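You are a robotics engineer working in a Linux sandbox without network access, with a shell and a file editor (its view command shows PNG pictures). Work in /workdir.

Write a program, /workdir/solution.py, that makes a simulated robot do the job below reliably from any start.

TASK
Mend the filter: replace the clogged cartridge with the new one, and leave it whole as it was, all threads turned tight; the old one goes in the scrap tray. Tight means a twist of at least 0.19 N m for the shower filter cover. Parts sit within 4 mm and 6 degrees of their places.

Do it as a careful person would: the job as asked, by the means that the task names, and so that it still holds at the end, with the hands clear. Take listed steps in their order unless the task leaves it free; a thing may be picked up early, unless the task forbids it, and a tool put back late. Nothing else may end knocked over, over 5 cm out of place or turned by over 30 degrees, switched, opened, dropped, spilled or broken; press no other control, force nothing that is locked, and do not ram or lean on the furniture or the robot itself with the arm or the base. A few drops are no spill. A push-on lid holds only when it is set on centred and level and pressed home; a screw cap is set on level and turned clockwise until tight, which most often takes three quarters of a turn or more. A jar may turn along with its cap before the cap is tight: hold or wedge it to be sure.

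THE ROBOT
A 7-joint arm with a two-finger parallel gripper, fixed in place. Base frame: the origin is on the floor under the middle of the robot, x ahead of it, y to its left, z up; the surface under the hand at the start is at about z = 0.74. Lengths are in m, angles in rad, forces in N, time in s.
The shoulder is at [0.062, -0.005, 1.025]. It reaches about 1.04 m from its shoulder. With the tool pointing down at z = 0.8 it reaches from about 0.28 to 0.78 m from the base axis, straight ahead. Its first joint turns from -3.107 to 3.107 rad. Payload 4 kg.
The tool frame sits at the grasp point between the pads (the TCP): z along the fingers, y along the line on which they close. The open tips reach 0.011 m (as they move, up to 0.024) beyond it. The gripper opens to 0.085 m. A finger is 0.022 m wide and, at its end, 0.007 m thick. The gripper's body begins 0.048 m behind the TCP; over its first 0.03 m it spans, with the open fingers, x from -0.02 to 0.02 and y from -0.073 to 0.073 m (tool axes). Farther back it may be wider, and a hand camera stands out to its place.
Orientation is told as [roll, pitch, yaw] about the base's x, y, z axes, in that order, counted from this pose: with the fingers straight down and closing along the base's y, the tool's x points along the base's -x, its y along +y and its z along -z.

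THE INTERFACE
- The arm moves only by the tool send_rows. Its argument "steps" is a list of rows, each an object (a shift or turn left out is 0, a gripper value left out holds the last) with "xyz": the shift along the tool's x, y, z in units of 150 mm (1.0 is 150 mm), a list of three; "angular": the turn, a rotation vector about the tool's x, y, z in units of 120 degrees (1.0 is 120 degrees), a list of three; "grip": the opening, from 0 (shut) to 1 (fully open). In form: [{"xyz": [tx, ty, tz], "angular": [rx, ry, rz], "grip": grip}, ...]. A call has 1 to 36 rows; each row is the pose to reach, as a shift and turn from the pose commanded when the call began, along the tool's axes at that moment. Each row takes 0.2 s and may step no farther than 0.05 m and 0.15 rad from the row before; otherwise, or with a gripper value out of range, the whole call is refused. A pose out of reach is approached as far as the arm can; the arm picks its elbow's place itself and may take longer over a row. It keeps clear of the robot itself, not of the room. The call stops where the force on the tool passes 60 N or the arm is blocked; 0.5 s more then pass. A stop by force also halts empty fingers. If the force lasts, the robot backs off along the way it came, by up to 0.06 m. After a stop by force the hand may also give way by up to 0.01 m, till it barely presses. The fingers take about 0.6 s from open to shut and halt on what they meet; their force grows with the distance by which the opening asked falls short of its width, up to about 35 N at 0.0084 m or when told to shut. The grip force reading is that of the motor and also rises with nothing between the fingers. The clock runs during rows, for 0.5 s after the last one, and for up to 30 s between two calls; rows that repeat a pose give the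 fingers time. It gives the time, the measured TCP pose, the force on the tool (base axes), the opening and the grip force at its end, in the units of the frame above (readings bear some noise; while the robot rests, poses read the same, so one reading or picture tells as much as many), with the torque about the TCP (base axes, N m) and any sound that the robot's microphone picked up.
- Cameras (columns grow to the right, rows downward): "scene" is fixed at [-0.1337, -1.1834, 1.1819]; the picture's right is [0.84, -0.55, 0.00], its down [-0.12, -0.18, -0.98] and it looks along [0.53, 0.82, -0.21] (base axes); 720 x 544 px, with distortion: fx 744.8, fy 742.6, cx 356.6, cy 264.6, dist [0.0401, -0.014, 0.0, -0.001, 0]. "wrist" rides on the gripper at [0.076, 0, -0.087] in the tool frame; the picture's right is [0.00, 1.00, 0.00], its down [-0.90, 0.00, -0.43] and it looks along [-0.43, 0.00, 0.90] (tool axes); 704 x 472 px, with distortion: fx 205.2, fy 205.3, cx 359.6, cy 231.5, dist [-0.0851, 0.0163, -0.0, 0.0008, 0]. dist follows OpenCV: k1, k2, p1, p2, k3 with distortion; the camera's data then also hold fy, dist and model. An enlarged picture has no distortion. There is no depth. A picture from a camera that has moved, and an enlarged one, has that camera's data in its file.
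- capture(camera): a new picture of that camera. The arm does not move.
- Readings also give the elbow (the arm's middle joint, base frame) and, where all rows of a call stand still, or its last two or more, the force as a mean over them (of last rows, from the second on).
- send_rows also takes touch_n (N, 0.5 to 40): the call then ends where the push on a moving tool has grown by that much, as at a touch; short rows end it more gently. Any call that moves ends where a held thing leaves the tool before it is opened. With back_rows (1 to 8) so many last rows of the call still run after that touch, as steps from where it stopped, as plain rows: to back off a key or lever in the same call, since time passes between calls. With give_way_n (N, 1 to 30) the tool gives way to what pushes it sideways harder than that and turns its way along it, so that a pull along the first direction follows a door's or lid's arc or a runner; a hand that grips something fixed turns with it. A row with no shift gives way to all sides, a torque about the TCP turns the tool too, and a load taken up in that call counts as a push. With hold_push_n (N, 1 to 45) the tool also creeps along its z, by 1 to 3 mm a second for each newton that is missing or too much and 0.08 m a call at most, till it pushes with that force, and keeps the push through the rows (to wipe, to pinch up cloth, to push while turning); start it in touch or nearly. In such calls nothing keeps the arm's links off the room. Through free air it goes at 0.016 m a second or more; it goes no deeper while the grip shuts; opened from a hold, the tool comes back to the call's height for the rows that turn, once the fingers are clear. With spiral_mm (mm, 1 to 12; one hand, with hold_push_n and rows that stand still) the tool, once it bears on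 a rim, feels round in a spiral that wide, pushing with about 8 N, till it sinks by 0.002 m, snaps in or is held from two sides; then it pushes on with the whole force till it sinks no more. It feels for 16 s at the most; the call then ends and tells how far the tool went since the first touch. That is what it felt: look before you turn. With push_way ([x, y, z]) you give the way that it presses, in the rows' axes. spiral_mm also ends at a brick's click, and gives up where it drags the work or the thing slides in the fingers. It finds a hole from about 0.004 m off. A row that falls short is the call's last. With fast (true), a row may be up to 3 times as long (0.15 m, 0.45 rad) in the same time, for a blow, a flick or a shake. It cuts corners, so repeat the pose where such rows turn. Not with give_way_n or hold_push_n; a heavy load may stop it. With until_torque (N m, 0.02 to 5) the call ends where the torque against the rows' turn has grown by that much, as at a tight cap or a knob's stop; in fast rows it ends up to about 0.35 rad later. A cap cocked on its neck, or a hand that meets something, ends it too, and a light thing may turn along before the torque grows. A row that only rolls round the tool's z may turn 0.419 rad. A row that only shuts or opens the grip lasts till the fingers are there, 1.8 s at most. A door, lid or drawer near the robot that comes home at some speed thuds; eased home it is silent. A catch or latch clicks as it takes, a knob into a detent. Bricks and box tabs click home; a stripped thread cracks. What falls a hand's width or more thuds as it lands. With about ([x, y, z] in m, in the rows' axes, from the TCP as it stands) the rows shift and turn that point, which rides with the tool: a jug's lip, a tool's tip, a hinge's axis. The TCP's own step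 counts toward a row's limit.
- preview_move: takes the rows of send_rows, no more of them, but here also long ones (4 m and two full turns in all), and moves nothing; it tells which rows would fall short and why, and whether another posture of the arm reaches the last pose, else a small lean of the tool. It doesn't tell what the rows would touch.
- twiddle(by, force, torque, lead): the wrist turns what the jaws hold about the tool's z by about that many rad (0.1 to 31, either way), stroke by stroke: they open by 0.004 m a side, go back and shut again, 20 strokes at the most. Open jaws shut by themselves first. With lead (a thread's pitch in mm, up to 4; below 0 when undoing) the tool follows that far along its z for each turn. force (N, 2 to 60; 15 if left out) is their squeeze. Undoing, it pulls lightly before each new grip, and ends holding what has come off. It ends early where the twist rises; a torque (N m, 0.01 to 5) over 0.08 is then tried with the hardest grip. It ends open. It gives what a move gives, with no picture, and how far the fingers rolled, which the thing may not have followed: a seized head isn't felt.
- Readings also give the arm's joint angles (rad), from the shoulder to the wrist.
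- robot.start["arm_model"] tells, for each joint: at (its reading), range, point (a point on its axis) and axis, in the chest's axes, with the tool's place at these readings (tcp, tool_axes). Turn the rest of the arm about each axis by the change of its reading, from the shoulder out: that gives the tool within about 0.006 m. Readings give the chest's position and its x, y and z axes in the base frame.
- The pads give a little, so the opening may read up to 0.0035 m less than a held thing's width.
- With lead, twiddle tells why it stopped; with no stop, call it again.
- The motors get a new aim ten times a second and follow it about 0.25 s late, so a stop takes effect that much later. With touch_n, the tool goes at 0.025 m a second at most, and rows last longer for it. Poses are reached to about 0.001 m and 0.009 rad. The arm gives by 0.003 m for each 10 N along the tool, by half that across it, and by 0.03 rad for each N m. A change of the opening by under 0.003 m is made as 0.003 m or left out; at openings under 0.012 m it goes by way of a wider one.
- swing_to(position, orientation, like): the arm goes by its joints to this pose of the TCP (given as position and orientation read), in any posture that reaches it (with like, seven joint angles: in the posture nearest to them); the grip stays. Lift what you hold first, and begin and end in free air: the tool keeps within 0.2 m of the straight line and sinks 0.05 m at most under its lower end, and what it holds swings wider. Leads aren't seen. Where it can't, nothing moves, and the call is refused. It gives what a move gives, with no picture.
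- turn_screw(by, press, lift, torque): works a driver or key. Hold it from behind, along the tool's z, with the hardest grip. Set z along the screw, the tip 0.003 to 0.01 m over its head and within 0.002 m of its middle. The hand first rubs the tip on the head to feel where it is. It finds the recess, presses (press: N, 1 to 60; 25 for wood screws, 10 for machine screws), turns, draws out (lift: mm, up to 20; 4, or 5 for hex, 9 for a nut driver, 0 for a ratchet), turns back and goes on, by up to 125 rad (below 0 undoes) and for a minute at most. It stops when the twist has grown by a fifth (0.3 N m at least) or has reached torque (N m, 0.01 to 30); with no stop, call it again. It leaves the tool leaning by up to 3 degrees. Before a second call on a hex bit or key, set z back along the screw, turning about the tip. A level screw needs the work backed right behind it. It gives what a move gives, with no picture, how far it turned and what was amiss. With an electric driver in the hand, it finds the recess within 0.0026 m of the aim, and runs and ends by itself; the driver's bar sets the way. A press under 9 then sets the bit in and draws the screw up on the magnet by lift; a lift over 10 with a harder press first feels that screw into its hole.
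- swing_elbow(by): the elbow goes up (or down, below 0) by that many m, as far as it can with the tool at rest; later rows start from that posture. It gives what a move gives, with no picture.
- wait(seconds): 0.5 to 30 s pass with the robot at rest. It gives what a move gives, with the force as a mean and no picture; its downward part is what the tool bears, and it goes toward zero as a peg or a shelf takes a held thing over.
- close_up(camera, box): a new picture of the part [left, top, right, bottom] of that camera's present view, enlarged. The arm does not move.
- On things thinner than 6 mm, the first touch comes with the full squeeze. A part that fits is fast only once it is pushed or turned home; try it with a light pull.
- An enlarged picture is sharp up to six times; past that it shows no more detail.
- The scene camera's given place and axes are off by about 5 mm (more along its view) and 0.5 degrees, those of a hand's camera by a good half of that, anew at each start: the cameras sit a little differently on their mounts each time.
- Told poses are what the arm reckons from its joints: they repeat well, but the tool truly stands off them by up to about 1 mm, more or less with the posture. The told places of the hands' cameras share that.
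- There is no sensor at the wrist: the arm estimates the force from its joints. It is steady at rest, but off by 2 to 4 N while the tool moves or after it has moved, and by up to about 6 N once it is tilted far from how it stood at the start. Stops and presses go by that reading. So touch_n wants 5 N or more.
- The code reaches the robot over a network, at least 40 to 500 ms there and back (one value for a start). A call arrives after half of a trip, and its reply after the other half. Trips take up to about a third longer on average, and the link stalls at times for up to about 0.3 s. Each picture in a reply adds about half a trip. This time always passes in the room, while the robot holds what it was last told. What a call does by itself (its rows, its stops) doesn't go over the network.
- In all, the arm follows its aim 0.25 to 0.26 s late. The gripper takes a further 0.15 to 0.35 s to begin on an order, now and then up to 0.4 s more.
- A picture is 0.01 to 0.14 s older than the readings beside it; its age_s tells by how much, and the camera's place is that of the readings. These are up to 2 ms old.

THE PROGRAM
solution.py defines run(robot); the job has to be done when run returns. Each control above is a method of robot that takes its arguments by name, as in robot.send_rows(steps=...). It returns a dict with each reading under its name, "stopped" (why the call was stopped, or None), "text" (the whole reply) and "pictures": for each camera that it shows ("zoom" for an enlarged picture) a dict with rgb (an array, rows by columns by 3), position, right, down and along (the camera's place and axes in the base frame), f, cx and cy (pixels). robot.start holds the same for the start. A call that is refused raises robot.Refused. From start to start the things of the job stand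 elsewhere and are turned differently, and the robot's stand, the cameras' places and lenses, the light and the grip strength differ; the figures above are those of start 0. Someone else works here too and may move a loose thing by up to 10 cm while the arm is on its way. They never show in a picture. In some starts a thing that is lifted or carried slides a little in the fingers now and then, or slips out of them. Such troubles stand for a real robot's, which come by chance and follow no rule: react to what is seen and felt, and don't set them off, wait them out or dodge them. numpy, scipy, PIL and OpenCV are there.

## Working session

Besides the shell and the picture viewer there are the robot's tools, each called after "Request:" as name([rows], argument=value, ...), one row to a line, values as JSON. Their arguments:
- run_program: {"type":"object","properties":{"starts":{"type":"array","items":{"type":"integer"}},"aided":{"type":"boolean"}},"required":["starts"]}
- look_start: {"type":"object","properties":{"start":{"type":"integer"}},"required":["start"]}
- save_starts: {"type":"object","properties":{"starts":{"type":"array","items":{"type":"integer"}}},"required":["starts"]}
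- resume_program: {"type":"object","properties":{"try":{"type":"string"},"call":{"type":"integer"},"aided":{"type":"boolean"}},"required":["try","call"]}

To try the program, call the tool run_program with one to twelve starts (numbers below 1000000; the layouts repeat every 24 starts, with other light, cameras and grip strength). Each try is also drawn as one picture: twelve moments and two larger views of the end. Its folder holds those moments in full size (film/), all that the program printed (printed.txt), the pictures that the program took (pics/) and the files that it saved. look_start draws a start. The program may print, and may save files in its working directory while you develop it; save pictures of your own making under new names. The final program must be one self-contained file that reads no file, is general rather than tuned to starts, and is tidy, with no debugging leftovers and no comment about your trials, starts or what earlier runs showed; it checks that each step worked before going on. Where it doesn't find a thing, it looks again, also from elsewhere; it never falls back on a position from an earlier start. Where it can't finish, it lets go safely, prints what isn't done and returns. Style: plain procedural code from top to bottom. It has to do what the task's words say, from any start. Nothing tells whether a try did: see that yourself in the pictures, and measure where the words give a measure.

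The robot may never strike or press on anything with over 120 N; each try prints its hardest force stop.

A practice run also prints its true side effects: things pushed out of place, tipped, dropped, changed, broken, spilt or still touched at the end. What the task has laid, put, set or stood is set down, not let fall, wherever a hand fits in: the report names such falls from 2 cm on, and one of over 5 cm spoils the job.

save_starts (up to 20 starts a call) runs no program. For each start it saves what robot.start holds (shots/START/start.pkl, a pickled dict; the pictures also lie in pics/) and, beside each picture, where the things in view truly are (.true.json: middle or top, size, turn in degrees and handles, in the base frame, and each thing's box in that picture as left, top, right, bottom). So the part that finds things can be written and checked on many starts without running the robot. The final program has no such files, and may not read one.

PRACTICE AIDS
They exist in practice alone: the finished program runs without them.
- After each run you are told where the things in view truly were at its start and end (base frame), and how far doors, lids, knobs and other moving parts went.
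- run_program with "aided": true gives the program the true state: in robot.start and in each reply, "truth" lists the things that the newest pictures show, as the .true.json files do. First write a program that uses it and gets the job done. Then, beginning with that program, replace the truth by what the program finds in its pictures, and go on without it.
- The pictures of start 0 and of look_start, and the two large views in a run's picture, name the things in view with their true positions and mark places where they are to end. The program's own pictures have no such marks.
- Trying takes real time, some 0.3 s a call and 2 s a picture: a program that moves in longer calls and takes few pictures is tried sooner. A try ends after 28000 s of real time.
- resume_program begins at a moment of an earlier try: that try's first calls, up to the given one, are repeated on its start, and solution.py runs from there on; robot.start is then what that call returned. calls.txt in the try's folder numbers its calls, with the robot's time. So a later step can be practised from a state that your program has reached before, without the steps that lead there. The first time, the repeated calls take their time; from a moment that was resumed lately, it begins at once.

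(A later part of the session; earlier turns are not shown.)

```bash
cd /workdir; cat src/p3.py src/p4.py
```

```text
# ---------------------------------------------------------------------------------------------
# Pictures, and matching the parts' outlines to them

def make_view(picture):
    return SimpleNamespace(eye=np.array(picture["position"]),
                           axes=np.array([picture["right"], picture["down"], picture["along"]]),
                           f=float(picture["f"]), cx=float(picture["cx"]), cy=float(picture["cy"]),
                           light=np.log(picture["rgb"].astype(np.float32) + 12), edges={})


def enlarge(box):
    height, width = world.lens["rgb"].shape[:2]
    box = np.clip(box, 0, [width, height, width, height]).astype(int).tolist()
    return make_view(arm.robot.close_up(camera="wrist", box=box)["pictures"]["zoom"])


def look_wide():
    x, y = world.lens["cx"], world.lens["cy"]
    return enlarge([x - 200, y - 200, x + 200, y + 68])


def look_at(point, half=0.055):
    """An enlarged picture that shows at least so far round the point."""
    pose, lens = measured(), world.lens
    ray = world.camera_axes @ ((point - pose[:3]) @ rotation(pose) - world.camera_eye)
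    flat = ray[:2] / ray[2]
    spread = flat @ flat
    middle = flat * (1 + lens["dist"][0] * spread + lens["dist"][1] * spread ** 2) * lens["f"] + (lens["cx"], lens["cy"])
    size = np.array([1.4, 1.0]) * half * lens["f"] / ray[2]
    return enlarge(np.r_[middle - size, middle + size])


def camera(view, mount=None):
    """The camera's place and axes, corrected for how it sits on its mount."""
    mount = world.mount if mount is None else mount
    return view.eye + mount[:3] @ view.axes, Rotation.from_rotvec(mount[3:]).as_matrix() @ view.axes


def pixels(view, x, y, z):
    """The columns and rows at which rays in the camera's axes show."""
    scale = view.f / np.maximum(z, 1e-3)
    return x * scale + view.cx, y * scale + view.cy


def project(view, points, mount=None):
    eye, axes = camera(view, mount)
    return np.array(pixels(view, *np.moveaxis((points - eye) @ axes.T, -1, 0)))


def in_picture(view, where):
    (column, row), (height, width) = where, view.light.shape[:2]
    return (column > 0) & (column < width - 1) & (row > 0) & (row < height - 1)


def sample(image, where):
    return cv2.remap(image, *(np.asarray(index, np.float32) for index in where), cv2.INTER_LINEAR)


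def tint(view, points):
    """Blue against red at a 2-D array of points; NaN where the picture does not show them."""
    where = project(view, points)
    image = cv2.GaussianBlur(view.light[..., 2] - view.light[..., 0], (0, 0), 1.5)
    return np.where(in_picture(view, where), sample(image, where), np.nan)


def edge_field(view, blur):
    """Edge strength (0 to 1) along the doubled edge direction, at a blur given in pixels."""
    blur = max(1.0, 2 ** (round(2 * math.log2(blur)) / 2))
    if blur not in view.edges:
        smooth = cv2.GaussianBlur(view.light, (0, 0), blur)
        gx, gy = (cv2.Sobel(smooth, -1, *way, scale=blur / 8) for way in ((1, 0), (0, 1)))
        field = np.dstack([(gx * gx - gy * gy).mean(2), (2 * gx * gy).mean(2)])
        window = np.ones((2 * round(1.5 * blur) + 1,) * 2, np.uint8)
        peak = cv2.dilate(np.hypot(field[..., 0], field[..., 1]), window)
        view.edges[blur] = field / (peak + 0.03 ** 2)[..., None]
    return view.edges[blur]


def outline(part, eyes, stride):
    """The part's edges as seen from eyes in its own frame: rays, tangents and which of them show."""
    points, tangents, wall, face = part.rims[::stride].transpose(1, 0, 2)
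    faces_eye = [eyes @ normals.T > (points * normals).sum(1) for normals in (wall, face)]
    pieces = [(points - eyes[:, None], tangents, faces_eye[0] | faces_eye[1])]
    if part.wall:
        heights = np.arange(part.wall[1], part.wall[0], 0.001 * stride)[:, None] * UP
        aside = np.hypot(eyes[:, :1], eyes[:, 1:2]) + 1e-6
        for side in (-1, 1):
            angle = np.arctan2(eyes[:, 1:2], eyes[:, :1]) + side * np.arccos(np.minimum(part.radius / aside, 1))
            rays = part.radius * np.dstack([np.cos(angle), np.sin(angle), 0 * angle]) - eyes[:, None] + heights
            pieces.append((rays, 0 * heights + UP, np.broadcast_to(aside > 1.5 * part.radius, rays.shape[:2])))
    if part.shoulder:
        points, tangents, out, _ = rim(part.radius, part.wall[0])[::stride].transpose(1, 0, 2)
        to_eye = eyes[:, None] - (points - part.shoulder * out)
        across, above = np.einsum("npk,pk->np", to_eye, out), to_eye[..., 2]
        slope = np.arctan2(above, across) - np.arccos(np.minimum(part.shoulder / np.hypot(across, above), 1))
        normals = np.cos(slope)[..., None] * out + np.sin(slope)[..., None] * UP
        pieces.append((part.shoulder * normals - to_eye, tangents, (slope > 0) & (slope < 0.6)))
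    rays, tangents, shown = zip(*pieces)
    return np.concatenate(rays, 1, dtype=np.float32), np.concatenate(tangents, dtype=np.float32), np.concatenate(shown, 1)


def match(part, views, tops, turns, blur):
    """How well (up to 1) the pictures' edges agree with the part at each of these places."""
    turns = np.broadcast_to(turns, (len(tops), 3, 3))
    if len(tops) > 300:
        return np.concatenate([match(part, views, tops[i:i + 300], turns[i:i + 300], blur)
                               for i in range(0, len(tops), 300)])
    total, count = 0, 0
    for view in views:
        eye, axes = camera(view)
        rays, tangents, shown = outline(part, ((eye - tops)[:, None] @ turns)[:, 0], math.ceil(blur / 0.0004))
        to_camera = (axes @ turns).astype(np.float32)
        x, y, z = (to_camera @ rays.transpose(0, 2, 1)).transpose(1, 0, 2)
        along_x, along_y, along_z = (to_camera @ tangents.T).transpose(1, 0, 2)
        where = pixels(view, x, y, z)
        share = shown & in_picture(view, where)
        field = sample(edge_field(view, blur * view.f / np.linalg.norm(tops.mean(0) - eye)), where)
        u, v = along_y * z - along_z * y, along_z * x - along_x * z
        agreement = (field[..., 0] * (u * u - v * v) + field[..., 1] * 2 * u * v) / (u * u + v * v + 1e-30)
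        length = np.maximum(shown.sum(1), 1)
        total += (agreement * share).sum(1) / length
        count += share.sum(1) / length
    return total / np.maximum(count, min(len(views), 1.5))


def shifts(*ways):
    return [np.r_[way, 0, 0, 0] for way in ways]


def swivels(*axes):
    return [np.r_[0, 0, 0, axis] for axis in axes]


def refine(part, views, place, freedoms, step=0.001):
    """Climb to the best match, with ever finer steps in the given freedoms."""
    top, turn = place.top, place.turn
    if len(part.spins) > 1:
        freedoms = freedoms + swivels(turn[:, 2])
    moves = np.array(list(itertools.product((0, -1, 1), repeat=len(freedoms))))
    moves = moves[np.abs(moves).sum(1) <= 3] @ np.array(freedoms)
    for _ in range(50):
        tops = top + moves[:, :3] * step
        turns = Rotation.from_rotvec(moves[:, 3:] * step / max(part.radius, 0.025)).as_matrix() @ turn
        scores = match(part, views, tops, turns, max(0.75 * step, 0.0004))
        best = scores.argmax()
        top, turn = tops[best], turns[best]
        if best == 0:
            step /= 2
            if step < 0.0001:
                break
    return Place(top, turn, scores[best])


def best_of(places):
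    return max(places, key=lambda place: place.score)


def locate(part, views, guess, half=0.016):
    """The best place near the guess, at its height and with its tilt."""
    tops = square(guess.top, half, 0.002)
    starts = []
    for turn in (guess.turn @ spin(degrees) for degrees in part.spins):
        scores = match(part, views, tops, turn, 0.0015)
        starts.append(Place(tops[scores.argmax()], turn, scores.max()))
    starts.sort(key=lambda place: -place.score)
    return best_of(refine(part, views, start, shifts(*UPRIGHT[:2])) for start in starts[:3])


def right_colour(part, views, place):
    ring = place.top + rim(0.6 * part.radius, -0.003)[:, 0] @ place.turn.T
    tints = np.concatenate([tint(view, ring[None])[0] for view in views])
    tints = tints[np.isfinite(tints)]
    return len(tints) > 0 and part.coolness[0] < np.percentile(tints, 70) - world.wood_tint < part.coolness[1]


def is_shown(part, views, place):
    return place.score > part.least and right_colour(part, views, place)


def scan(part, views, spots, height, turns):
    """The few best separate places, out of these spots of the bench and these turns."""
    tops = np.c_[spots[:, :2], np.full(len(spots), height)]
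    scores = np.array([match(part, views, tops, turn, 0.002) for turn in turns])
    places = []
    while len(places) < 4 and scores.max() > 0:
        turn, spot = np.unravel_index(scores.argmax(), scores.shape)
        places.append(refine(part, views, Place(tops[spot], turns[turn]), shifts(*UPRIGHT[:2]) + swivels(UP), 0.002))
        scores[:, apart(tops, tops[spot]) < 0.02] = 0
    return sorted((place for place in places if right_colour(part, views, place)), key=lambda place: -place.score)


# ---------------------------------------------------------------------------------------------
# The map of the bench, and planning poses and ways on it

def cells_of(points):
    cells = np.clip(np.rint((points - MAP_CORNER) / CELL), 0, np.array(MAP_SHAPE) - 1).astype(int)
    return cells[..., 0], cells[..., 1], cells[..., 2]


def footprint(part, place):
    """The cells that the part covers, and how high it stands."""
    points = place.top + part.rims[:, 0] @ place.turn.T
    i, j, _ = cells_of(points)
    covered = np.zeros(MAP_SHAPE[:2], np.uint8)
    cv2.fillConvexPoly(covered, cv2.convexHull(np.c_[j, i].astype(np.int32)), 1)
    return covered, points[:, 2].max()


def widen(image, cells):
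    return cv2.dilate(image, cv2.getStructuringElement(cv2.MORPH_ELLIPSE, (2 * cells + 1,) * 2))


def map_bench(views):
    """Find the bench's front edge, the wall, and what stands on the bench besides the parts.

    Where no picture shows wood, something stands. It is taken to rise as steeply as the leaflet.
    """
    centre = world.places[HOUSING.name].top
    xs, near = GROUND[:, 0, 0], np.abs(GROUND[0, :, 1] - centre[1] - 0.1) < 0.3
    tints = np.array([tint(view, GROUND) for view in views])
    wood = (tints - world.wood_tint < 0.22).any(0)
    steps = [np.abs(np.gradient(sample(view.light.mean(2), project(view, GROUND)), axis=0)) for view in views]
    steps = np.where(np.isfinite(tints), steps, 0).sum(0) / np.maximum(np.isfinite(tints).sum(0), 1)
    world.front = xs[(np.percentile(steps[:, near], 30, axis=1) * (np.abs(centre[0] - xs - 0.18) < 0.12)).argmax()]
    wall = xs[wood[:, near].mean(1) > 0.15].max() + CELL

    block = apart(GROUND, centre) < 0.057
    known = sum(widen(footprint(PARTS[name], place)[0], 3) for name, place in world.places.items()) > 0
    taken = ~(wood | known | block) & (GROUND[..., 0] > world.front + 0.02)
    taken = cv2.morphologyEx(taken.astype(np.uint8), cv2.MORPH_OPEN, np.ones((3, 3), np.uint8))
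    depth = np.zeros(taken.shape, np.float32)
    for i in range(1, len(xs)):
        depth[i] = taken[i] * (depth[i - 1] + CELL)
    depth = taken * cv2.dilate(depth, np.ones((1, 13), np.uint8))
    world.fixtures = np.where(taken, BENCH + np.minimum(1.6 * depth, 0.28), block * (BENCH + 0.027)).astype(np.float32)
    world.fixtures[xs > wall] = 3.0


def height_map(without=None):
    """How high things stand over each cell; zero where the bench is bare."""
    heights = world.fixtures.copy()
    for name, place in world.places.items():
        if PARTS[name] is not without:
            covered, height = footprint(PARTS[name], place)
            heights = np.maximum(heights, covered * np.float32(height))
    return heights


def gap_map(without=None):
    """For each point of the space over the bench, the gap to the nearest thing, in cells."""
    heights, levels = height_map(without), BENCH + CELL * np.arange(MAP_SHAPE[2])
    gaps = np.zeros(MAP_SHAPE, np.uint8)
    for cells in range(len(CROWDING) - 1):
        gaps += levels > widen(heights, cells)[..., None] + cells * CELL
    return gaps


def hand_points(opening):
    """Points in the tool frame that fill the hand, box by box."""
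    half = opening / 2
    fingers = [((-0.011, 0.011), (half, half + 0.009), (0.005, 0.021)),
               ((-0.013, 0.013), (half, half + 0.016), (-0.02, 0.005)),
               ((-0.018, 0.018), (half, min(half + 0.033, 0.073)), (-0.048, -0.02)),
               ((-0.02, 0.02), (0.025, 0.073), (-0.09, -0.048))]
    boxes = fingers + [(x, (-y[1], -y[0]), z) for x, y, z in fingers] + [
        ((0.04, 0.099), (-0.02, 0.02), (-0.122, -0.083)),
        ((-0.056, -0.02), (-0.018, 0.018), (-0.128, -0.083)),
        ((0.03, 0.078), (-0.046, 0.046), (-0.175, -0.135)),
        ((-0.038, 0.038), (-0.038, 0.038), (-0.26, -0.1)),
        ((-0.05, 0.05), (-0.05, 0.05), (-0.36, -0.26))]
    return np.array([list(itertools.product(*(np.linspace(*span, 3) for span in box))) for box in boxes])


def stretch(poses):
    """How much farther from the shoulder the wrist would be than the arm is long."""
    wrists = poses[:, :3] - HAND_LENGTH * rotation(poses)[:, :, 2]
    return np.linalg.norm(wrists - SHOULDER, axis=1) - ARM_LENGTH


def awkwardness(poses, opening, gaps):
    """The cost of each pose: for nearness to things, a stretched arm, and a leaning or twisted wrist."""
    axes, hand = rotation(poses), hand_points(opening)
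    points = (poses[:, None, :3] + hand.reshape(-1, 3) @ axes.transpose(0, 2, 1)).reshape(-1, *hand.shape)
    crowding = CROWDING[gaps[cells_of(points)].min(2)].sum(1)
    scraping = np.maximum(BENCH + 0.001 - points[..., 2].min((1, 2)), 0) / 0.0003
    stretching = (np.maximum(stretch(poses + np.r_[0.1 * UP, 0, 0, 0]) + 0.015, 0) / 0.006) ** 2
    leaning = np.arccos(np.clip(-axes[:, 2, 2], -1, 1))
    twist = np.abs(poses[:, 5] - bearing(poses) + np.pi)
    twisting = 0.4 * np.abs(poses[:, 5] - EASY_YAW) + 20 * np.maximum(twist - 2.9, 0)
    return crowding + scraping + stretching + 2 * leaning + 2 * leaning ** 3 + twisting


def cheapest(poses, costs):
    """The index of the cheapest pose that the arm can reach."""
    for index in np.argsort(costs)[:25]:
        if reachable(poses[index]):
            return index
    raise Setback("the arm cannot reach there")


def tool_axes(lean):
    """The tool's axes at every yaw, with the jaws level and the fingers leaning by that angle."""
    return rotation(np.array([(0, 0, 0, 0, lean, yaw) for yaw in np.radians(range(0, 360, 15))]))


def set_down_options(hold, targets, gaps):
    """Poses that stand the held part upright on targets (x, y, z, cost); their costs and targets."""
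    axes = tool_axes(hold.lean)
    targets = np.repeat(targets, len(axes), 0)
    axes = np.tile(axes, (len(targets) // len(axes), 1, 1))
    poses = poses_of(targets[:, :3] - axes @ hold.offset, axes)
    return poses, awkwardness(poses, hold.width + 0.018, gaps) + targets[:, 3], targets[:, :3]


def plan_grip(part, place, targets):
    """A pose to take the part in, chosen so that it can be stood on one of the targets if at all."""
    axis, gaps = place.turn[:, 2], gap_map(without=part)
    turn = Rotation.from_euler("yz", [math.radians(tilt_of(place.turn)), math.atan2(axis[1], axis[0])]).as_matrix()
    widest, (depth, width) = (140, part.grips[-1]) if is_toppled(place) else (20, part.grips[0])
    poses, costs, holds = [], [], []
    for lean in np.radians(range(-widest, widest + 1, 5)):
        offset = PINCH * UP + depth * tool_axes(lean)[0, 2]
        hold, axes = Hold(part, offset, lean, width), turn @ tool_axes(lean)
        onward = set_down_options(hold, targets, gaps)[1].min() if abs(lean) < MOST_LEAN else 14
        poses.append(poses_of(place.top - axes @ offset, axes))
        costs.append(awkwardness(poses[-1], width + 0.018, gaps) + onward)
        holds += [hold] * len(axes)
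    poses = np.concatenate(poses)
    best = cheapest(poses, np.concatenate(costs))
    return poses[best], holds[best]


def parking_spots(part):
    """Free spots near the filter, away from the bench's edge and from the other parts' ways."""
    centre = world.places[HOUSING.name].top
    spots = square(np.r_[centre[:2], BENCH + part.height], 0.3, 0.015)
    bare = (height_map(without=part) == 0) & (GROUND[..., 0] > world.front)
    gap = cv2.distanceTransform(bare.astype(np.uint8), cv2.DIST_L2, 5)[cells_of(spots)[:2]] * CELL - part.radius
    costs = apart(spots, centre) / 0.04 + (np.maximum(0.055 - gap, 0) / 0.01) ** 2
    costs += (np.maximum(world.front + 0.11 - spots[:, 0], 0) / 0.02) ** 2
    costs += (np.maximum(apart(spots, SHOULDER) - 0.68, 0) / 0.01) ** 2
    for spot in world.blocked_spots:
        costs += 100 * (apart(spots, spot) < 0.07)
    for name, place in world.places.items():
        if name != part.name and apart(place.top, centre) > 0.05:
            lane = apart(spots[:, None], np.linspace(centre, place.top, 30)).min(1)
            costs += (np.maximum(part.radius + 0.045 - lane, 0) / 0.02) ** 2
    return np.c_[spots, costs][np.argsort(costs)[:40]]


def way_to(goal, bend, points, heights):
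    """A path to the goal, bent aside and raised over the heights; and its cost."""
    middle = (arm.aim + goal) / 2 + np.r_[bend, 0, 0, 0]
    path = np.vstack([arm.aim, subdivide(np.array([arm.aim, middle, goal]), 0.008, 0.06)])
    where = path[:, None, :3] + points @ rotation(path).transpose(0, 2, 1)
    rise = heights[cells_of(where)[:2]] - where[..., 2]
    at_wall = rise > 1
    needed = path[:, 2] + np.where(at_wall, 0, rise).max(1).clip(0)
    steps = np.arange(len(path))
    path[:, 2] = (needed - 0.012 * np.abs(steps[:, None] - steps)).max(1)
    length = np.linalg.norm(np.diff(path[:, :3], axis=0), axis=1).sum()
    return path, length + 0.02 * at_wall.sum() + 10 * stretch(path).clip(0).sum()


def travel(goal):
    """Go up, then over or round what is in the way, to the goal or as low over it as is clear."""
    points = hand_points(arm.reading["width"]).reshape(-1, 3)
    step, turn = 0.04, 0.13
    if arm.hold:
        body = arm.hold.offset + body_points(arm.hold.part) @ tool_axes(arm.hold.lean)[0]
        points, step, turn = np.vstack([points, body]), 0.014, 0.09
    heights = np.maximum(widen(height_map(), 2) + 0.01, TRAVEL_HEIGHT)
    path, _ = min((way_to(goal, bend, points, heights) for bend in square(0, 0.1, 0.05)), key=lambda way: way[1])
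    if path[0, 2] > arm.aim[2] + 0.001:
        move(path[0], step / 2)
    move(path, step, turn)
```

```bash
cd /workdir; cat src/p5.py
```

```text
# ---------------------------------------------------------------------------------------------
# Finding things

def wide_views(x, ys):
    """Pictures from high above these spots, or as near to them as the arm reaches."""
    views = []
    for y in ys:
        spot = np.array([x, y]) - SHOULDER[:2]
        spot = SHOULDER[:2] + spot * min(1.0, 0.605 / np.linalg.norm(spot))
        pose = np.r_[spot, SURVEY_HEIGHT, 0.0, 0.0, EASY_YAW]
        if world.fixtures is None:
            move(pose)
        else:
            travel(pose)
        views.append(look_wide())
    return views


def sweep(x=0.58):
    """Pictures from high above, along the whole bench."""
    return wide_views(x, (0.26, 0.07, -0.12, -0.31))


def bench_spots(centre=(0.64, 0.05), half=0.5):
    """Spots round the centre where a part could stand and be reached."""
    spots = square(np.r_[centre[:2], BENCH], half, 0.004)
    spots = spots[(spots[:, 0] > world.front) & (apart(spots, SHOULDER) < 0.85)]
    if world.fixtures is not None:
        spots = spots[world.fixtures[cells_of(spots)[:2]] < BENCH + 0.04]
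    return spots


def scan_upright(part, views, spots, height=None):
    return scan(part, views, spots, height or BENCH + part.height, [spin(degrees) for degrees in part.spins[::2]])


def hover_view(point, back, half, yaws=None):
    """A picture of the point from near above, with the fingers held back from it by that much."""
    axes = np.concatenate([tool_axes(lean) for lean in np.radians([0, -15, 15])])
    poses = poses_of(point + 0.07 * UP - back * axes[:, :, 0] * (1, 1, 0), axes)
    costs = awkwardness(poses, arm.reading["width"], gap_map())
    if yaws is not None:
        costs += 3 * np.abs(poses[:, 5] - yaws)
    travel(poses[cheapest(poses, costs)])
    return look_at(point - 0.01 * UP, half)


def inspect(part, guess):
    """Look at the guessed place from two sides; the part's exact place, or None if it is not there."""
    half = part.radius + (0.06 if is_toppled(guess) else 0.03)
    views = [hover_view(guess.top + part.crest * UP, back, half) for back in (CAMERA_OFFSET, 0.0)]
    return fit(part, views, guess)


def fit(part, views, guess):
    """The part's place near the guess, taken as level unless the pictures clearly say otherwise."""
    level = locate(part, views, guess)
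    level = refine(part, views, level, shifts(*UPRIGHT))
    free = best_of(refine(part, views, level, shifts(*UPRIGHT) + swivels(*level.turn.T[:2]), step) for step in (0.001, 0.003))
    place = free if free.score > 1.25 * level.score or tilt_of(level.turn) > 1 else level
    return place if is_shown(part, views, place) else None


def unexplained(part, places):
    """Those of the places that no other known thing stands in."""
    def middle(thing, place):
        return place.top - place.turn[:, 2] * thing.height / 2

    def is_clear(place, thing, other):
        beside = apart(middle(part, place), middle(thing, other)) > 0.75 * (part.radius + thing.radius)
        return beside or place.top[2] > other.top[2] + 0.006

    others = [(PARTS[name], place) for name, place in world.places.items()
              if name != part.name and name not in world.strayed and TRAY.name not in (name, part.name)]
    return [place for place in places if all(is_clear(place, *other) for other in others)]


def search(part, views, spots):
    """The likeliest places of a part that may stand or lie anywhere on these spots, or on the filter."""
    places = scan_upright(part, views, spots)
    if part.lying:
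        tilt, height = part.lying
        turns = Rotation.from_euler("yz", [(tilt, way) for way in range(0, 360, 15)], degrees=True).as_matrix()
        places += scan(part, views, spots[::2], BENCH + height, turns)
    if part.grips:
        leans = [(0, 0)] + [(tilt, way) for tilt in (15, 30) for way in range(0, 360, 45)]
        turns = Rotation.from_euler("yz", leans, degrees=True).as_matrix()
        for rise in (0.0, 0.009, 0.018, 0.027):
            places += scan(part, views, square(world.places[HOUSING.name].top, 0.04, 0.004), part.seat + rise, turns)[:1]
    return sorted(unexplained(part, places), key=lambda place: -place.score)[:3]


def guesses(part):
    """Where to look for the part: where it was, then round about there, then on the whole bench."""
    last = world.places[part.name]
    if part.name not in world.strayed:
        yield last
    x, y = np.clip(last.top[0], 0.5, 0.64), np.clip(last.top[1], -0.2, 0.25)
    yield from search(part, wide_views(x, (y + 0.04, y - 0.17)), bench_spots(last.top, 0.16))
    yield from search(part, sweep(), bench_spots())


def find(part):
    for guess in guesses(part):
        place = inspect(part, guess)
        if place and unexplained(part, [place]):
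            world.places[part.name] = place
            world.strayed.discard(part.name)
            return place
    raise Setback(f"the {part.name} is not to be seen")


def calibrate():
    """Work out how the camera sits on its mount, from views of the closed cover at its known height."""
    top = world.places[COVER.name].top
    stands = [(CAMERA_OFFSET, -90), (0.0, -150), (0.0, -90), (0.0, -30)]
    views = [hover_view(top, back, 0.06, math.radians(yaw)) for back, yaw in stands]

    def sighting(view, half, depths):
        """Where one picture alone puts the top, in the camera's axes."""
        eye, axes = camera(view)
        starts = [locate(COVER, [view], Place(top + depth * unit(top - eye)), half) for depth in depths]
        return axes @ (best_of(refine(COVER, [view], start, shifts(*UPRIGHT)) for start in starts).top - eye)

    def misfit(values, sightings):
        errors = [values[:3] / (0.003, 0.003, 0.006), values[3:6] / 0.005]
        for view, seen in zip(views, sightings):
            eye, axes = camera(view, values[:6])
            error = axes @ (np.r_[values[6:], CLOSED_HEIGHT] - eye) - seen
            errors.append((error - 0.6 * (error @ unit(seen)) * unit(seen)) / 0.0003)
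        return np.concatenate(errors)

    for half, depths in ((0.016, np.linspace(-0.01, 0.01, 5)), (0.004, [0]), (0.002, [0])):
        sightings = [sighting(view, half, depths) for view in views]
        values = least_squares(misfit, np.r_[world.mount, top[:2]], loss="soft_l1", x_scale=0.001, args=[sightings]).x
        world.mount, top = values[:6], np.r_[values[6:], CLOSED_HEIGHT]
    place = locate(COVER, views, Place(top), 0.002)
    if place.score < 1.5 * COVER.least:
        world.mount = np.zeros(6)
        raise Setback("the views of the cover do not agree")
    world.places[COVER.name] = place
    return place


def survey():
    """Find the closed filter, the new cartridge and the tray, and map the bench."""
    world.places, world.fixtures, world.front = {}, None, 0.4
    take_easy_posture()
    set_fingers(FULL_OPENING)
    views = sweep(next(world.sweep_lines))
    middle = square(np.array([0.64, 0.0, BENCH]), 0.12, 0.01)[None]
    world.wood_tint = np.nanpercentile([tint(view, middle * (1, 3, 1)) for view in views], 30)
    for part, height in ((COVER, CLOSED_HEIGHT), (NEW, None), (TRAY, None)):
        places = scan_upright(part, views, bench_spots(), height)
        if not places or places[0].score < part.least:
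            raise Setback(f"the {part.name} is not to be seen")
        world.places[part.name] = places[0]
    world.places[HOUSING.name] = Place(np.r_[world.places[COVER.name].top[:2], BENCH + HOUSING.height])
    map_bench(views)
    axis = calibrate().top[:2]
    for part, height in ((HOUSING, BENCH + HOUSING.height), (OLD, OLD.seat), (PAD, PAD.seat)):
        world.places[part.name] = Place(np.r_[axis, height])


def look_round():
    """Follow the loose things on the bench, as someone may have moved them."""
    centre = world.places[HOUSING.name].top
    views = wide_views(0.58, (centre[1] + 0.16, centre[1] - 0.2))
    for part in (TRAY, NEW, COVER, PAD):
        last = world.places.get(part.name)
        if last and not on_filter(last) and tilt_of(last.turn) < 10 and part.name not in world.strayed:
            here = locate(part, views, last, 0.006)
            places = unexplained(part, scan_upright(part, views, bench_spots(last.top, 0.11)))
            if places and places[0].score > max(part.least, 1.5 * here.score):
                world.places[part.name] = places[0]


def on_filter(place):
    return apart(place.top, world.places[HOUSING.name].top) < 0.045 and place.top[2] > BENCH + 0.06


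def is_seated(part, place):
    centred = apart(place.top, world.places[HOUSING.name].top) < 0.004
    return centred and abs(place.top[2] - part.seat) < 0.0025 and tilt_of(place.turn) < 5
```

```bash
cd /workdir; cat src/p6.py src/p7.py
```

```text
# ---------------------------------------------------------------------------------------------
# Taking and setting down

def close_on(part, width):
    set_fingers(0.0)
    if abs(arm.reading["width"] - width) > 0.005:
        raise Setback(f"the fingers did not close on the {part.name}")


def reach_down(pose):
    """From straight above, go down to the pose with open fingers."""
    settle(at_height(pose, arm.aim[2]))
    if lower(pose[2], 10) and measured()[2] > pose[2] + 0.003:
        raise Setback("the open fingers met something")


def take(part, place, targets):
    """Grip the part at its place, after a last look that it is still there."""
    pose, hold = plan_grip(part, place, targets)
    set_fingers(hold.width + 0.018)
    travel(pose)
    seen = locate(part, [look_at(place.top, part.radius + 0.03)], place, 0.002)
    if seen.score < 0.7 * part.least or apart(seen.top, place.top) > 0.004:
        if apart(find(part).top, place.top) > 0.004:
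            raise Setback(f"the {part.name} has moved")
        travel(pose)
    reach_down(pose)
    close_on(part, hold.width)
    arm.hold = hold._replace(width=arm.reading["width"])
    del world.places[part.name]
    bias = (gauge_hold().top - place.top) @ rotation(pose)[:, 0]
    arm.hold = arm.hold._replace(bias=np.clip(bias, -0.002, 0.002))


def held_place():
    return Place(held_top(), rotation(measured()) @ tool_axes(arm.hold.lean)[0].T)


def gauge_hold():
    """See how the part sits between the fingers, as it may have slid or swung."""
    part, pose, expected = arm.hold.part, measured(), held_place()
    axes = rotation(pose)
    pinch = pose[:3] + PINCH * axes[:, 2]
    views = [look_at(expected.top - 0.3 * part.height * expected.turn[:, 2])]
    slides = square(0, 0.014, 0.002) @ axes.T[[0, 2, 1]]
    shifted = []
    for swing in Rotation.from_rotvec(np.outer(np.radians(range(-70, 71, 5)), axes[:, 1])).as_matrix():
        tops = pinch + swing @ (expected.top - pinch) + slides
        scores = match(part, views, tops, swing @ expected.turn, 0.0015)
        shifted.append(Place(tops[scores.argmax()], swing @ expected.turn, scores.max()))
    freedoms = shifts(*axes.T) + swivels(axes[:, 1])
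    same, other = (best_of(refine(part, views, start._replace(turn=start.turn @ spin(degrees)), freedoms)
                           for degrees in part.spins) for start in (expected, best_of(shifted)))
    place = other if other.score > 1.2 * same.score else same
    if place.score > part.least:
        up = place.turn[:, 2] @ axes
        offset = (place.top - pose[:3]) @ axes - (arm.hold.bias, 0, 0)
        arm.hold = arm.hold._replace(offset=offset, lean=math.atan2(up[0], -up[2]))
    return place


def lift():
    travel(arm.aim)
    gauge_hold()


def carry(targets):
    """Bring the held part upright over the best of the targets; that target."""
    poses, costs, tops = set_down_options(arm.hold, targets, gap_map())
    best = cheapest(poses, costs)
    travel(poses[best])
    return tops[best]


def lower_upright(top, yaw, force):
    """Line the held part up over its target and lower it till it bears; True if it got there."""
    gauge_hold()
    pose = np.r_[0, 0, 0, 0, arm.hold.lean, yaw]
    pose[:3] = top - rotation(pose) @ arm.hold.offset
    settle(at_height(pose, max(arm.aim[2], pose[2] + 0.012)))
    if arm.aim[2] > pose[2] + 0.045 and not lower(pose[2] + 0.036, force):
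        settle(at_height(pose, pose[2] + 0.036))
    if not lower(pose[2] - 0.006 - force / 1500, force):
        raise Setback(f"nothing bears the {arm.hold.part.name}")
    return measured()[2] < pose[2] + 0.004


def set_down(top):
    if not lower_upright(top, arm.aim[5], 8):
        world.blocked_spots.append(top)
        raise Setback(f"something is in the way of the {arm.hold.part.name}")
    release()


def put_in_seat(top):
    """Lower the held part into its seat. Where it catches, try again a little turned and aside."""
    yaw = arm.aim[5]
    for x, y, turn, force in ((0, 0, 0, 8), (0, 0, 8, 8), (1, 1, -8, 12), (-1, -1, 4, 12), (1, -1, -4, 12),
                              (-1, 1, 12, 12), (0, 0, -12, 24)):
        if lower_upright(top + 0.0008 * np.array([x, y, 0]), yaw + math.radians(turn), force):
            return
        move(at_height(arm.aim, measured()[2] + 0.012), 0.004)
    raise Setback(f"the {arm.hold.part.name} does not go into its seat")


def release():
    world.places[arm.hold.part.name] = held_place()
    width, arm.hold = arm.hold.width, None
    set_fingers(width + 0.018)
    travel(arm.aim)


def lay_down():
    """Lay the held part on a free spot as it lies in the hand, with its top towards the robot."""
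    part, place, pose = arm.hold.part, held_place(), measured()
    body = place.top + body_points(part) @ place.turn.T
    grip = pose[:3] - np.r_[body[:, :2].mean(0), body[:, 2].min() - BENCH]
    spots = parking_spots(part)
    poses, costs = [], []
    for turn in map(spin, range(0, 360, 20)):
        axes = np.broadcast_to(turn @ rotation(pose), (len(spots), 3, 3))
        poses.append(poses_of(spots[:, :3] * (1, 1, 0) + turn @ grip, axes))
        costs.append(spots[:, 3] + 5 * (turn @ place.turn)[0, 2])
    poses = np.concatenate(poses)
    pose = poses[cheapest(poses, np.concatenate(costs) + awkwardness(poses, FULL_OPENING, gap_map()))]
    travel(pose)
    if not lower(pose[2] - 0.03, 8):
        raise Setback(f"nothing bears the {part.name}")
    release()
    world.strayed.add(part.name)


def park():
    """Lift the held part and stand it on a free spot, or lay it there if the hold allows no more."""
    lift()
    if abs(arm.hold.lean) < MOST_LEAN + 0.05:
        set_down(carry(parking_spots(arm.hold.part)))
    else:
        lay_down()


def find_standing(part):
    """Find the part, and stand it up first if it has toppled."""
    for _ in range(4):
        place = find(part)
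        if not is_toppled(place):
            return place
        take(part, place, parking_spots(part))
        park()
    raise Setback(f"the {part.name} does not stay upright")


def pry_pad():
    """Peel the gripped pad off its spigot, pressing on its edge so that the cartridge stays down."""
    move(at_height(arm.aim, arm.aim[2] - 0.007), 0.002)
    start = arm.aim
    side = rotation(start)[:, 1]
    pivot = held_top() * (1, 1, 0) - PAD.radius * side + (OLD.seat - 0.007) * UP
    path = []
    for angle in np.radians([5, 10, 15, 20]):
        roll = Rotation.from_rotvec(angle * np.cross(side, UP)).as_matrix()
        position = pivot + roll @ (start[:3] - pivot) + min(0.017 * angle, 0.003) * side
        path.append(poses_of(position, roll @ rotation(start)))
    move(path, 0.02, 0.02)
    move(at_height(arm.aim, arm.aim[2] + 0.018), 0.003)
    move(at_height(start, start[2] + 0.037), 0.01, 0.07)


# ---------------------------------------------------------------------------------------------
# The thread

LEFT_YAW, RIGHT_YAW = math.radians(-30), math.radians(-150)
STROKES_PER_TURN = 3
STROKE_RISE = THREAD_PITCH / STROKES_PER_TURN
COVER_DEPTH, COVER_WIDTH = COVER.grips[0]


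def thread_pose(top, yaw):
    return np.r_[top + (PINCH - COVER_DEPTH) * UP, 0.0, 0.0, yaw]


def open_round_cover(top, yaw):
    """Bring the open fingers round the cover's knob."""
    set_fingers(COVER_WIDTH + 0.014)
    travel(thread_pose(top, yaw))
    reach_down(thread_pose(top, yaw))


def stroke(top, rise, from_yaw, to_yaw, turn=0.13, **options):
    """Turn the cover once from yaw to yaw, following the thread; False if the turn was stopped."""
    move(thread_pose(top, from_yaw))
    close_on(COVER, COVER_WIDTH)
    complete = follow(thread_pose(top + rise * UP, to_yaw), 0.01, turn, **options)
    if "crack" in arm.reading["text"]:
        print("The thread cracked.")
    set_fingers(COVER_WIDTH + 0.014)
    return complete


def unscrew_cover():
    """Undo the cover by its whole thread and a turn more, and see that it has risen."""
    top = find(COVER).top
    open_round_cover(top, RIGHT_YAW)
    for _ in range(STROKES_PER_TURN * (THREAD_TURNS + 1)):
        rise = np.clip(COVER.seat - top[2], 0, STROKE_RISE)
        if not stroke(top, rise, RIGHT_YAW, LEFT_YAW):
            raise Setback("the cover does not turn")
        top = top + rise * UP
        world.places[COVER.name] = Place(top)
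    travel(arm.aim)
    if find(COVER).top[2] < COVER.seat - 0.002:
        raise Setback("the cover has not come loose")


def run_cover_down(top):
    """Turn the cover clockwise till it resists, more slowly towards the end."""
    open_round_cover(top, LEFT_YAW)
    for _ in range(STROKES_PER_TURN * (THREAD_TURNS + 1) + 1):
        turn = 0.13 if top[2] > CLOSED_HEIGHT + 2.5 * STROKE_RISE else 0.06
        if not stroke(top - 0.001 * UP, -STROKE_RISE, LEFT_YAW, RIGHT_YAW, turn, until_torque=TIGHT_TWIST):
            break
        top = top - STROKE_RISE * UP
    travel(arm.aim)


def tighten_cover(top):
    """Turn on by small steps till two readings of the twist are well over what counts as tight."""
    open_round_cover(top, LEFT_YAW)
    idle = arm.reading["ft_torque"][2]
    close_on(COVER, COVER_WIDTH)
    twists = [0.0, 0.0]
    while twists[-2] < 1.25 * TIGHT_TWIST and arm.aim[5] > RIGHT_YAW:
        move(arm.aim - np.r_[0, 0, 0, 0, 0, 0.03])
        twists = sorted(twists + [arm.reading["ft_torque"][2] - idle])
    set_fingers(COVER_WIDTH + 0.014)
    travel(arm.aim)
    if twists[-2] < TIGHT_TWIST:
        raise Setback("the cover is not tight yet")
    print(f"The cover is tightened with {twists[-2]:.2f} N m.")


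# ---------------------------------------------------------------------------------------------
# The job

def clear_off(part):
    """Have the part stand on the bench, off the filter; its place."""
    place = find_standing(part)
    if not on_filter(place):
        return place
    take(part, place, parking_spots(part))
    if part is PAD and place.top[2] < PAD.seat + 0.005 and tilt_of(place.turn) < 8:
        pry_pad()
    park()
    place = find_standing(part)
    if on_filter(place):
        raise Setback(f"the {part.name} is still on the filter")
    return place


def tray_spots():
    """Spots on the tray's floor, the middle ones first."""
    tray = world.places[TRAY.name]
    offsets = square(0, 0.03, 0.01)
    tops = (tray.top + offsets @ tray.turn.T) * (1, 1, 0) + (BENCH + 0.004 + OLD.height) * UP
    return np.c_[tops, (np.abs(offsets).max(1) / 0.015) ** 2]


def in_tray(place):
    tray = world.places[TRAY.name]
    return np.abs((place.top - tray.top) @ tray.turn)[:2].max() < 0.045 and place.top[2] < BENCH + OLD.height + 0.01


def scrap_old_cartridge():
    find(TRAY)
    take(OLD, find_standing(OLD), tray_spots())
    lift()
    for _ in range(3):
        top, tray = carry(tray_spots()), world.places[TRAY.name]
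        views = [look_wide()]
        world.places[TRAY.name] = best_of([locate(TRAY, views, tray, 0.004)]
                                          + scan_upright(TRAY, views, bench_spots(tray.top, 0.11)))
        if apart(world.places[TRAY.name].top, tray.top) < 0.008:
            break
    set_down(top)
    place = find(OLD)
    find(TRAY)
    if not in_tray(place):
        raise Setback("the clogged cartridge is not in the tray")


def bring_over_seat(part, base):
    """Take the part and carry it over the filter, centred on base; where its top belongs."""
    target = np.array([[*base.top[:2], part.seat, 0.0]])
    take(part, clear_off(part), target)
    lift()
    return carry(target)


def is_fitted(part):
    """Whether the part sits right. If it is on the filter but amiss, it is set aside."""
    if part.name not in world.strayed and not on_filter(world.places[part.name]):
        return False
    if is_seated(part, find(part)):
        return True
    clear_off(part)
    return False


def fit_cartridge():
    if is_fitted(NEW):
        return
    put_in_seat(bring_over_seat(NEW, find(HOUSING)))
    release()
    check_seat(NEW)


def fit_pad():
    if is_fitted(PAD):
        return
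    fit_cartridge()
    put_in_seat(bring_over_seat(PAD, world.places[NEW.name]))
    pose = at_height(arm.aim, measured()[2] + PAD.seat - held_top()[2])
    move(at_height(pose, pose[2] - 0.007), 0.002)
    move(pose, 0.004)
    release()
    check_seat(PAD)


def check_seat(part):
    if not is_seated(part, find(part)):
        raise Setback(f"the {part.name} does not sit right")


def fit_cover():
    clear_off(COVER)
    fit_pad()
    put_in_seat(bring_over_seat(COVER, world.places[HOUSING.name]))
    release()
    check_seat(COVER)


def screw_cover():
    for _ in range(4):
        place = find(COVER)
        if not on_filter(place) or tilt_of(place.turn) > 4:
            fit_cover()
        elif place.top[2] > CLOSED_HEIGHT + 0.0012:
            run_cover_down(place.top)
        else:
            tighten_cover(place.top)
            return
    raise Setback("the cover does not run down its thread")


def withdraw():
    travel(np.array([0.5, world.places[HOUSING.name].top[1] + 0.1, BENCH + 0.3, 0.0, 0.0, EASY_YAW]))


def free_hand():
    """Set down what is held, open the fingers and go up clear of everything."""
    for put_away in (park, park, lay_down, lay_down):
        try:
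            if arm.hold:
                put_away()
            if world.fixtures is not None:
                set_fingers(max(arm.reading["width"] + 0.012, 0.06))
                travel(arm.aim)
            return True
        except (Setback, arm.robot.Refused) as trouble:
            print(f"While freeing the hand: {trouble}.")
    return False


def attempt(name, step):
    """Do a step, starting it afresh after each setback; False if it cannot be done."""
    for _ in range(6):
        try:
            if step not in (survey, withdraw):
                look_round()
            step()
            return True
        except (Setback, arm.robot.Refused) as trouble:
            print(f"Trying to {name}: {trouble}.")
            if not free_hand():
                break
    return False


STEPS = [("find the parts", survey),
         ("unscrew the cover", unscrew_cover),
         ("set the cover aside", lambda: clear_off(COVER)),
         ("set the pad aside", lambda: clear_off(PAD)),
         ("put the clogged cartridge in the tray", scrap_old_cartridge),
         ("fit the new cartridge", fit_cartridge),
         ("fit the pad", fit_pad),
         ("set the cover on", fit_cover),
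         ("screw the cover tight", screw_cover),
         ("move the hand clear", withdraw)]


def run(robot):
    arm.robot, arm.reading, arm.hold = robot, robot.start, None
    arm.aim = np.r_[robot.start["position"], robot.start["orientation"]]
    world.lens = robot.start["pictures"]["wrist"]
    axes = rotation(arm.aim)
    world.camera_eye = (world.lens["position"] - arm.aim[:3]) @ axes
    world.camera_axes = np.array([world.lens[way] for way in ("right", "down", "along")]) @ axes
    world.mount, world.fixtures, world.strayed, world.blocked_spots = np.zeros(6), None, set(), []
    world.sweep_lines = itertools.cycle((0.58, 0.52, 0.64))

    for number, (name, step) in enumerate(STEPS):
        if not attempt(name, step):
            print("Not done: " + ", ".join(name for name, _ in STEPS[number:]) + ".")
            return
    print("The filter is mended.")
```

```bash
cd /workdir; cat src/tail.py; echo ------; cat src/x_drop.py; echo ------; cat src/x_basin.py; echo -----; cat dev/build.sh; echo -----; cat dev/off.py; echo -----; cat dev/g1.py; echo ----; cat dev/tr.sh; cat /tmp/ed.py; ls; ls dev; ls -d */ | head; nproc
```

```text
# ===== development tail =====
import time, pickle, traceback
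LOG=[]; OUT=[]
TN={'cover':'shower filter cover','pad':'sediment pad','housing':'shower filter housing'}
TOPOFF={'cover':0.042,'pad':0.005,'housing':0.001,'new cartridge':0.0255,'clogged cartridge':0.0255}
D=SimpleNamespace(truth={},calls=0,t0=time.time(),c0=time.process_time())
def say(*a):
    OUT.append('%3d %6.1f '%(D.calls,arm.reading['time_s'])+' '.join(str(x) for x in a))
def mm(v): return np.round(np.asarray(v)*1000,1).tolist()
def err(part,place):
    t=D.truth.get(TN.get(part.name,part.name))
    if not t or place is None: return ''
    if part is TRAY: return 'err %s'%mm(place.top[:2]-t.get('top',t.get('centre'))[:2])
    return 'err %s true tilt %s'%(mm(place.top-place.turn[:,2]*TOPOFF[part.name]-t['centre']),t['tilt'])
def desc(part,p): return 'None' if p is None else '%s %s tilt %.1f sc %.2f %s'%(part.name,mm(p.top),tilt_of(p.turn),p.score,err(part,p))
class Spy:
    def __init__(s,r): s.r=r; s.start=r.start; s.Refused=r.Refused
    def __getattr__(s,n):
        def f(**kw):
            D.calls+=1
            r=getattr(s.r,n)(**kw)
            for t in r.get('truth') or []:
                if 'centre' in t or 'tray' in t['name'] and 'goal' not in t['name']: D.truth[t['name']]=t
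            if n=='close_up':
                p=dict(r['pictures']['zoom']); p['rgb']=cv2.imencode('.jpg',p['rgb'],[1,97])[1]
                LOG.append(dict(tag=D.calls,pic=p,p=arm.reading['position'],o=arm.reading['orientation'],w=arm.reading['width'],truth=r.get('truth'),mount=world.mount.copy(),
                                hold=arm.hold and (arm.hold.part.name,arm.hold.offset,arm.hold.lean),wood=getattr(world,'wood_tint',0)))
            elif n!='preview_move':
                extra=[l for l in r['text'].split('\n') if not l.startswith(('time_s','position','orientation','wrist_force','ft_torque','width','finger_force','joint angles','elbow','chest','truth','mean force','joints allow'))]
                if n!='swing_to' and (r['stopped'] or extra or 'hold_push_n' in kw): say('   ',n,{k:v for k,v in kw.items() if k!='steps'},r['position'],r['orientation'],'F',r['wrist_force'],'T',r['ft_torque'],'w',r['width'],str(extra).replace('the force on the tool changed by as much as was asked; the commanded pose now lies on the row','').replace('s line, as far along as the tool got','')[:200])
            elif 'would fall short' in r: say('    preview short',r['text'][:150].replace('\n',' '))
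            return r
        return f
def wrap(name,show):
    f=globals()[name]
    def g(*a,**k):
        try: r=f(*a,**k)
        except Setback as e:
            say(name,'SETBACK',e); raise
        show(r,*a); return r
    globals()[name]=g
wrap('fit',lambda r,part,v,g: say('fit',desc(part,r)))
wrap('calibrate',lambda r: say('calib',desc(COVER,r),'mount',mm(world.mount)))
wrap('gauge_hold',lambda r: say('gauge',desc(arm.hold.part,r),'off',mm(arm.hold.offset),'lean %.1f'%math.degrees(arm.hold.lean),'bias',mm(arm.hold.bias),'w',arm.reading['width']))
wrap('plan_grip',lambda r,part,*a: say('grip',part.name,mm(r[0][:3]),np.degrees(r[0][3:]).round().tolist(),'lean %.0f'%math.degrees(r[1].lean)))
wrap('carry',lambda r,*a: say('carried',mm(r),mm(arm.aim[:3]),np.degrees(arm.aim[3:]).round().tolist()))
wrap('lower_upright',lambda r,top,*a: say('touch',r,'excess',mm(held_top()-top)))
wrap('search',lambda r,part,*a: say('search',[desc(part,p) for p in r]))
def _mb(r,v):
    say('map front',round(world.front,3),[desc(PARTS[n],p) for n,p in world.places.items()]); np.save('heights.npy',height_map().astype(np.float16))
wrap('map_bench',_mb)
_lr=look_round
def look_round():
    b=dict(world.places); _lr()
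    for n,p in world.places.items():
        if p is not b[n]: say('MOVED',mm(b[n].top),desc(PARTS[n],p))
_at=attempt
def attempt(name,step):
    say('==',name,'real %.0f cpu %.0f'%(time.time()-D.t0,time.process_time()-D.c0)); pickle.dump((arm.aim,{k:(v if k!='places' else {n:tuple(p) for n,p in v.items()}) for k,v in vars(world).items() if k not in('sweep_lines','lens')},name),open('state_%d.pkl'%D.calls,'wb')); return _at(name,step)
_print=print
def print(*a): say('PRINT',*a); _print(D.calls,*a)
MAIN=run
def run(robot):
    try: MAIN(Spy(robot))
    except Exception: _print(traceback.format_exc()[-700:])
    finally:
        say('end real %.0f cpu %.0f'%(time.time()-D.t0,time.process_time()-D.c0)); _print(OUT[-1])
        pickle.dump(dict(world.lens),open('lens.pkl','wb')); pickle.dump(LOG,open('log.pkl','wb')); open('trace.txt','w').write('\n'.join(OUT)+'\n')
def restore(robot,run_dir,call):
    aim,w,name=pickle.load(open('/workdir/runs/%s/state_%d.pkl'%(run_dir,call),'rb'))
    vars(world).update(w); world.places={n:Place(*p) for n,p in w['places'].items()}; world.lens=pickle.load(open('/workdir/runs/%s/lens.pkl'%run_dir,'rb')); arm.robot,arm.hold,arm.aim=robot,None,aim; arm.reading=robot.wait(seconds=0.5); D.calls+=call
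    return [n for n,_ in STEPS].index(name)
def go_on(first,last=99):
    for name,step in STEPS[first:last]:
        if not attempt(name,step): print('FAILED',name); return
------
_carry=carry; DROPS={}; RNG=None
def carry(targets):
    global RNG
    if RNG is None: RNG=np.random.default_rng(int(abs(world.mount[0])*1e7))
    key=(arm.hold.part.name,D.step)
    if key not in DROPS:
        DROPS[key]=1
        if RNG.random()<PROB.get(arm.hold.part.name,0.5):
            poses, costs, tops = set_down_options(arm.hold, targets, gap_map())
            goal=poses[cheapest(poses, costs)]; f=RNG.uniform(0.15,0.9)
            travel(arm.aim+(goal-arm.aim)*f)
            tilt=RNG.choice([-1,1])*RNG.uniform(0,0.6)
            follow(arm.aim+np.r_[0,0,0.012*abs(tilt),0,tilt,0],0.02)
            say('DROP',key,'f %.2f tilt %.0f'%(f,math.degrees(tilt)),mm(held_top())); _print(OUT[-1])
            set_fingers(arm.hold.width+0.018); set_fingers(0.02)
    return _carry(targets)
PROB={'pad':0.4,'clogged cartridge':1,'new cartridge':0.8,'cover':0.5}
_at2=attempt
def attempt(name,step):
    D.step=name; return _at2(name,step)
------
def MAIN(robot):
    restore(robot,'027_start53',227)
    top=bring_over_seat(NEW, find(HOUSING))
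    gauge_hold()
    pose = np.r_[0, 0, 0, 0, arm.hold.lean, arm.aim[5]]
    pose[:3] = top - rotation(pose) @ arm.hold.offset
    move(at_height(pose,pose[2]+0.03),0.01)
    G=[(0,0,0,0,0),(0,0,10,0,0),(0,0,-10,0,0),(0,0,0,1,0),(0,0,0,-1,0),(0,0,0,0,1),(0,0,0,0,-1),(0,0,0,0,0)]
    G+=[(dx,dy,0,0,0) for dx,dy in [(-1,0),(0,0),(-2,0),(0,0),(-1,1),(-1,-1),(0,1),(0,-1),(0,0),(0,2),(0,0),(1,0),(0,0),(1,1),(1,-1),(0,0),(0,-2),(0,0)]]
    for dx,dy,dyaw,r,pi in G:
        p=pose+np.r_[dx*0.001,dy*0.001,0,np.radians([r,pi,dyaw])]
        p[:3]+=(rotation(pose)-rotation(p))@(arm.hold.offset+0.059*UP)
        settle(at_height(p,pose[2]+0.03))
        move(at_height(p,pose[2]+0.015),0.002); e=measured()-p; F=arm.reading['wrist_force']
        move(at_height(arm.aim,pose[2]+0.03),0.006)
        say('TRY',dx,dy,dyaw,r,pi,mm(e[:3]),F)
    gauge_hold(); say('housing',D.truth['shower filter housing'])
-----
#!/bin/bash
cd /workdir/src; cat p[1-7].py $( [ "$1" = final ] || echo ${1:-tail.py} $2 ) > ../solution.py; cd ..; python -c "import ast;ast.parse(open('solution.py').read())"; python -m pyflakes solution.py 2>/dev/null | head; wc -l solution.py
-----
import sys,time,warnings; warnings.simplefilter('ignore'); sys.path.insert(0,'/workdir/dev')
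from logs import *
exec(''.join(open(f'/workdir/src/p{i}.py').read() for i in range(1,8)))
TN={'cover':'shower filter cover','pad':'sediment pad','housing':'shower filter housing'}
TOPOFF={'cover':0.042,'pad':0.005,'housing':0.001,'new cartridge':0.0255,'clogged cartridge':0.0255}
def mm(v): return np.round(np.asarray(v)*1000,1).tolist()
def true_top(e,part):
    c=T(e,TN.get(part.name,part.name)); return None if c is None else c+TOPOFF[part.name]*UP
def draw(part,view,place,rgb,col=(0,255,0)):
    im=rgb.copy(); eye,axes=camera(view); top,turn=place.top,place.turn
    rays,n,s=outline(part,((eye-top)@turn)[None],2)
    w=np.array(pixels(view,*(rays[0]@turn.T@axes.T).T)).T
    for p in w[s[0]]:
        if abs(p).max()<5000: cv2.circle(im,(int(p[0]*16),int(p[1]*16)),24,col,-1,cv2.LINE_AA,4)
    return im
def setup(e):
    world.mount=e.get('mount',np.zeros(6)); world.wood_tint=e.get('wood',-0.62)
    arm.reading=dict(position=e['p'],orientation=e['o'],width=e['w']); arm.aim=np.r_[e['p'],e['o']]
    if e.get('hold'): arm.hold=Hold(PARTS[e['hold'][0]],e['hold'][1],e['hold'][2],e['w'])
-----
exec(open('/workdir/dev/off.py').read())
def difference(view, before):
    rows, columns = np.indices(view.light.shape[:2])
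    eye, axes = camera(view)
    rays = np.dstack([(columns - view.cx) / view.f, (rows - view.cy) / view.f, 1 + 0 * rows]) @ axes
    ground = eye + rays * ((BENCH - eye[2]) / rays[..., 2:])
    where=project(before,ground)
    return (view.light - sample(before.light, where))*in_picture(before,where)[...,None]
ims=[];lab=[]
for run,lo,hi in (('031_start55',149,157),('031_start57',199,207),('031_start59',148,156)):
    L=load(run); ref=[e for e in L if e['tag']<12]; new=[e for e in L if lo<e['tag']<=hi]
    world.mount=new[0]['mount']
    for a,b in list(zip(ref,new)):
        print(run,b['tag'],mm(np.array(a['p'])-b['p']),mm(np.array(a['o'])-b['o']),b['pic']['rgb'].shape,b['pic']['f'])
        d=difference(make_view(b['pic']),make_view(a['pic']))
        ims.append(np.clip(128+d*200,0,255).astype(np.uint8)); lab.append('%s %d'%(run,b['tag']))
mont(ims,4,(480,322),'/tmp/m.png',lab)
----
#!/bin/bash
# usage: tr.sh RUN [from call] [to call] [cols]
awk -v a=${2:-0} -v b=${3:-99999} '$1>=a && $1<=b' /workdir/runs/$1/trace.txt | grep -v "send_rows {} .*mean force" | sed -E "s/\"joints allow[^\"]*\",? ?//; s/ +/ /g" | cut -c1-${4:-200}
def sub(f,a,b):
    s=open('/workdir/src/'+f).read(); assert s.count(a)==1,(f,a,s.count(a)); open('/workdir/src/'+f,'w').write(s.replace(a,b))
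def func(f,name,new):
    import re
    s=open('/workdir/src/'+f).read(); m=re.search(r'^def %s\(.*?(?=^\S|\Z)'%name,s[:],re.S|re.M)
    i=s.index('def %s('%name); j=re.search(r'\n\n\n(?=\S)|\n*\Z',s[i:]); 
    if new.strip(): s=s[:i]+new.strip('\n')+s[i+j.start():]
    else: s=s[:i]+s[i+j.end():]
    open('/workdir/src/'+f,'w').write(s)
dev
pics
runs
shots
solution.py
src
start0
a1.py
build.sh
c1.py
c2.py
e1.py
e2.py
e3.py
e4.py
e5.py
e6.py
e7.py
e8.py
e9.py
f1.py
f2.py
f3.py
f4.py
f5.py
g1.py
lib0.py
logs.py
mont.py
off.py
pr.sh
tr.sh
vis.py
dev/
pics/
runs/
shots/
src/
start0/
2
```

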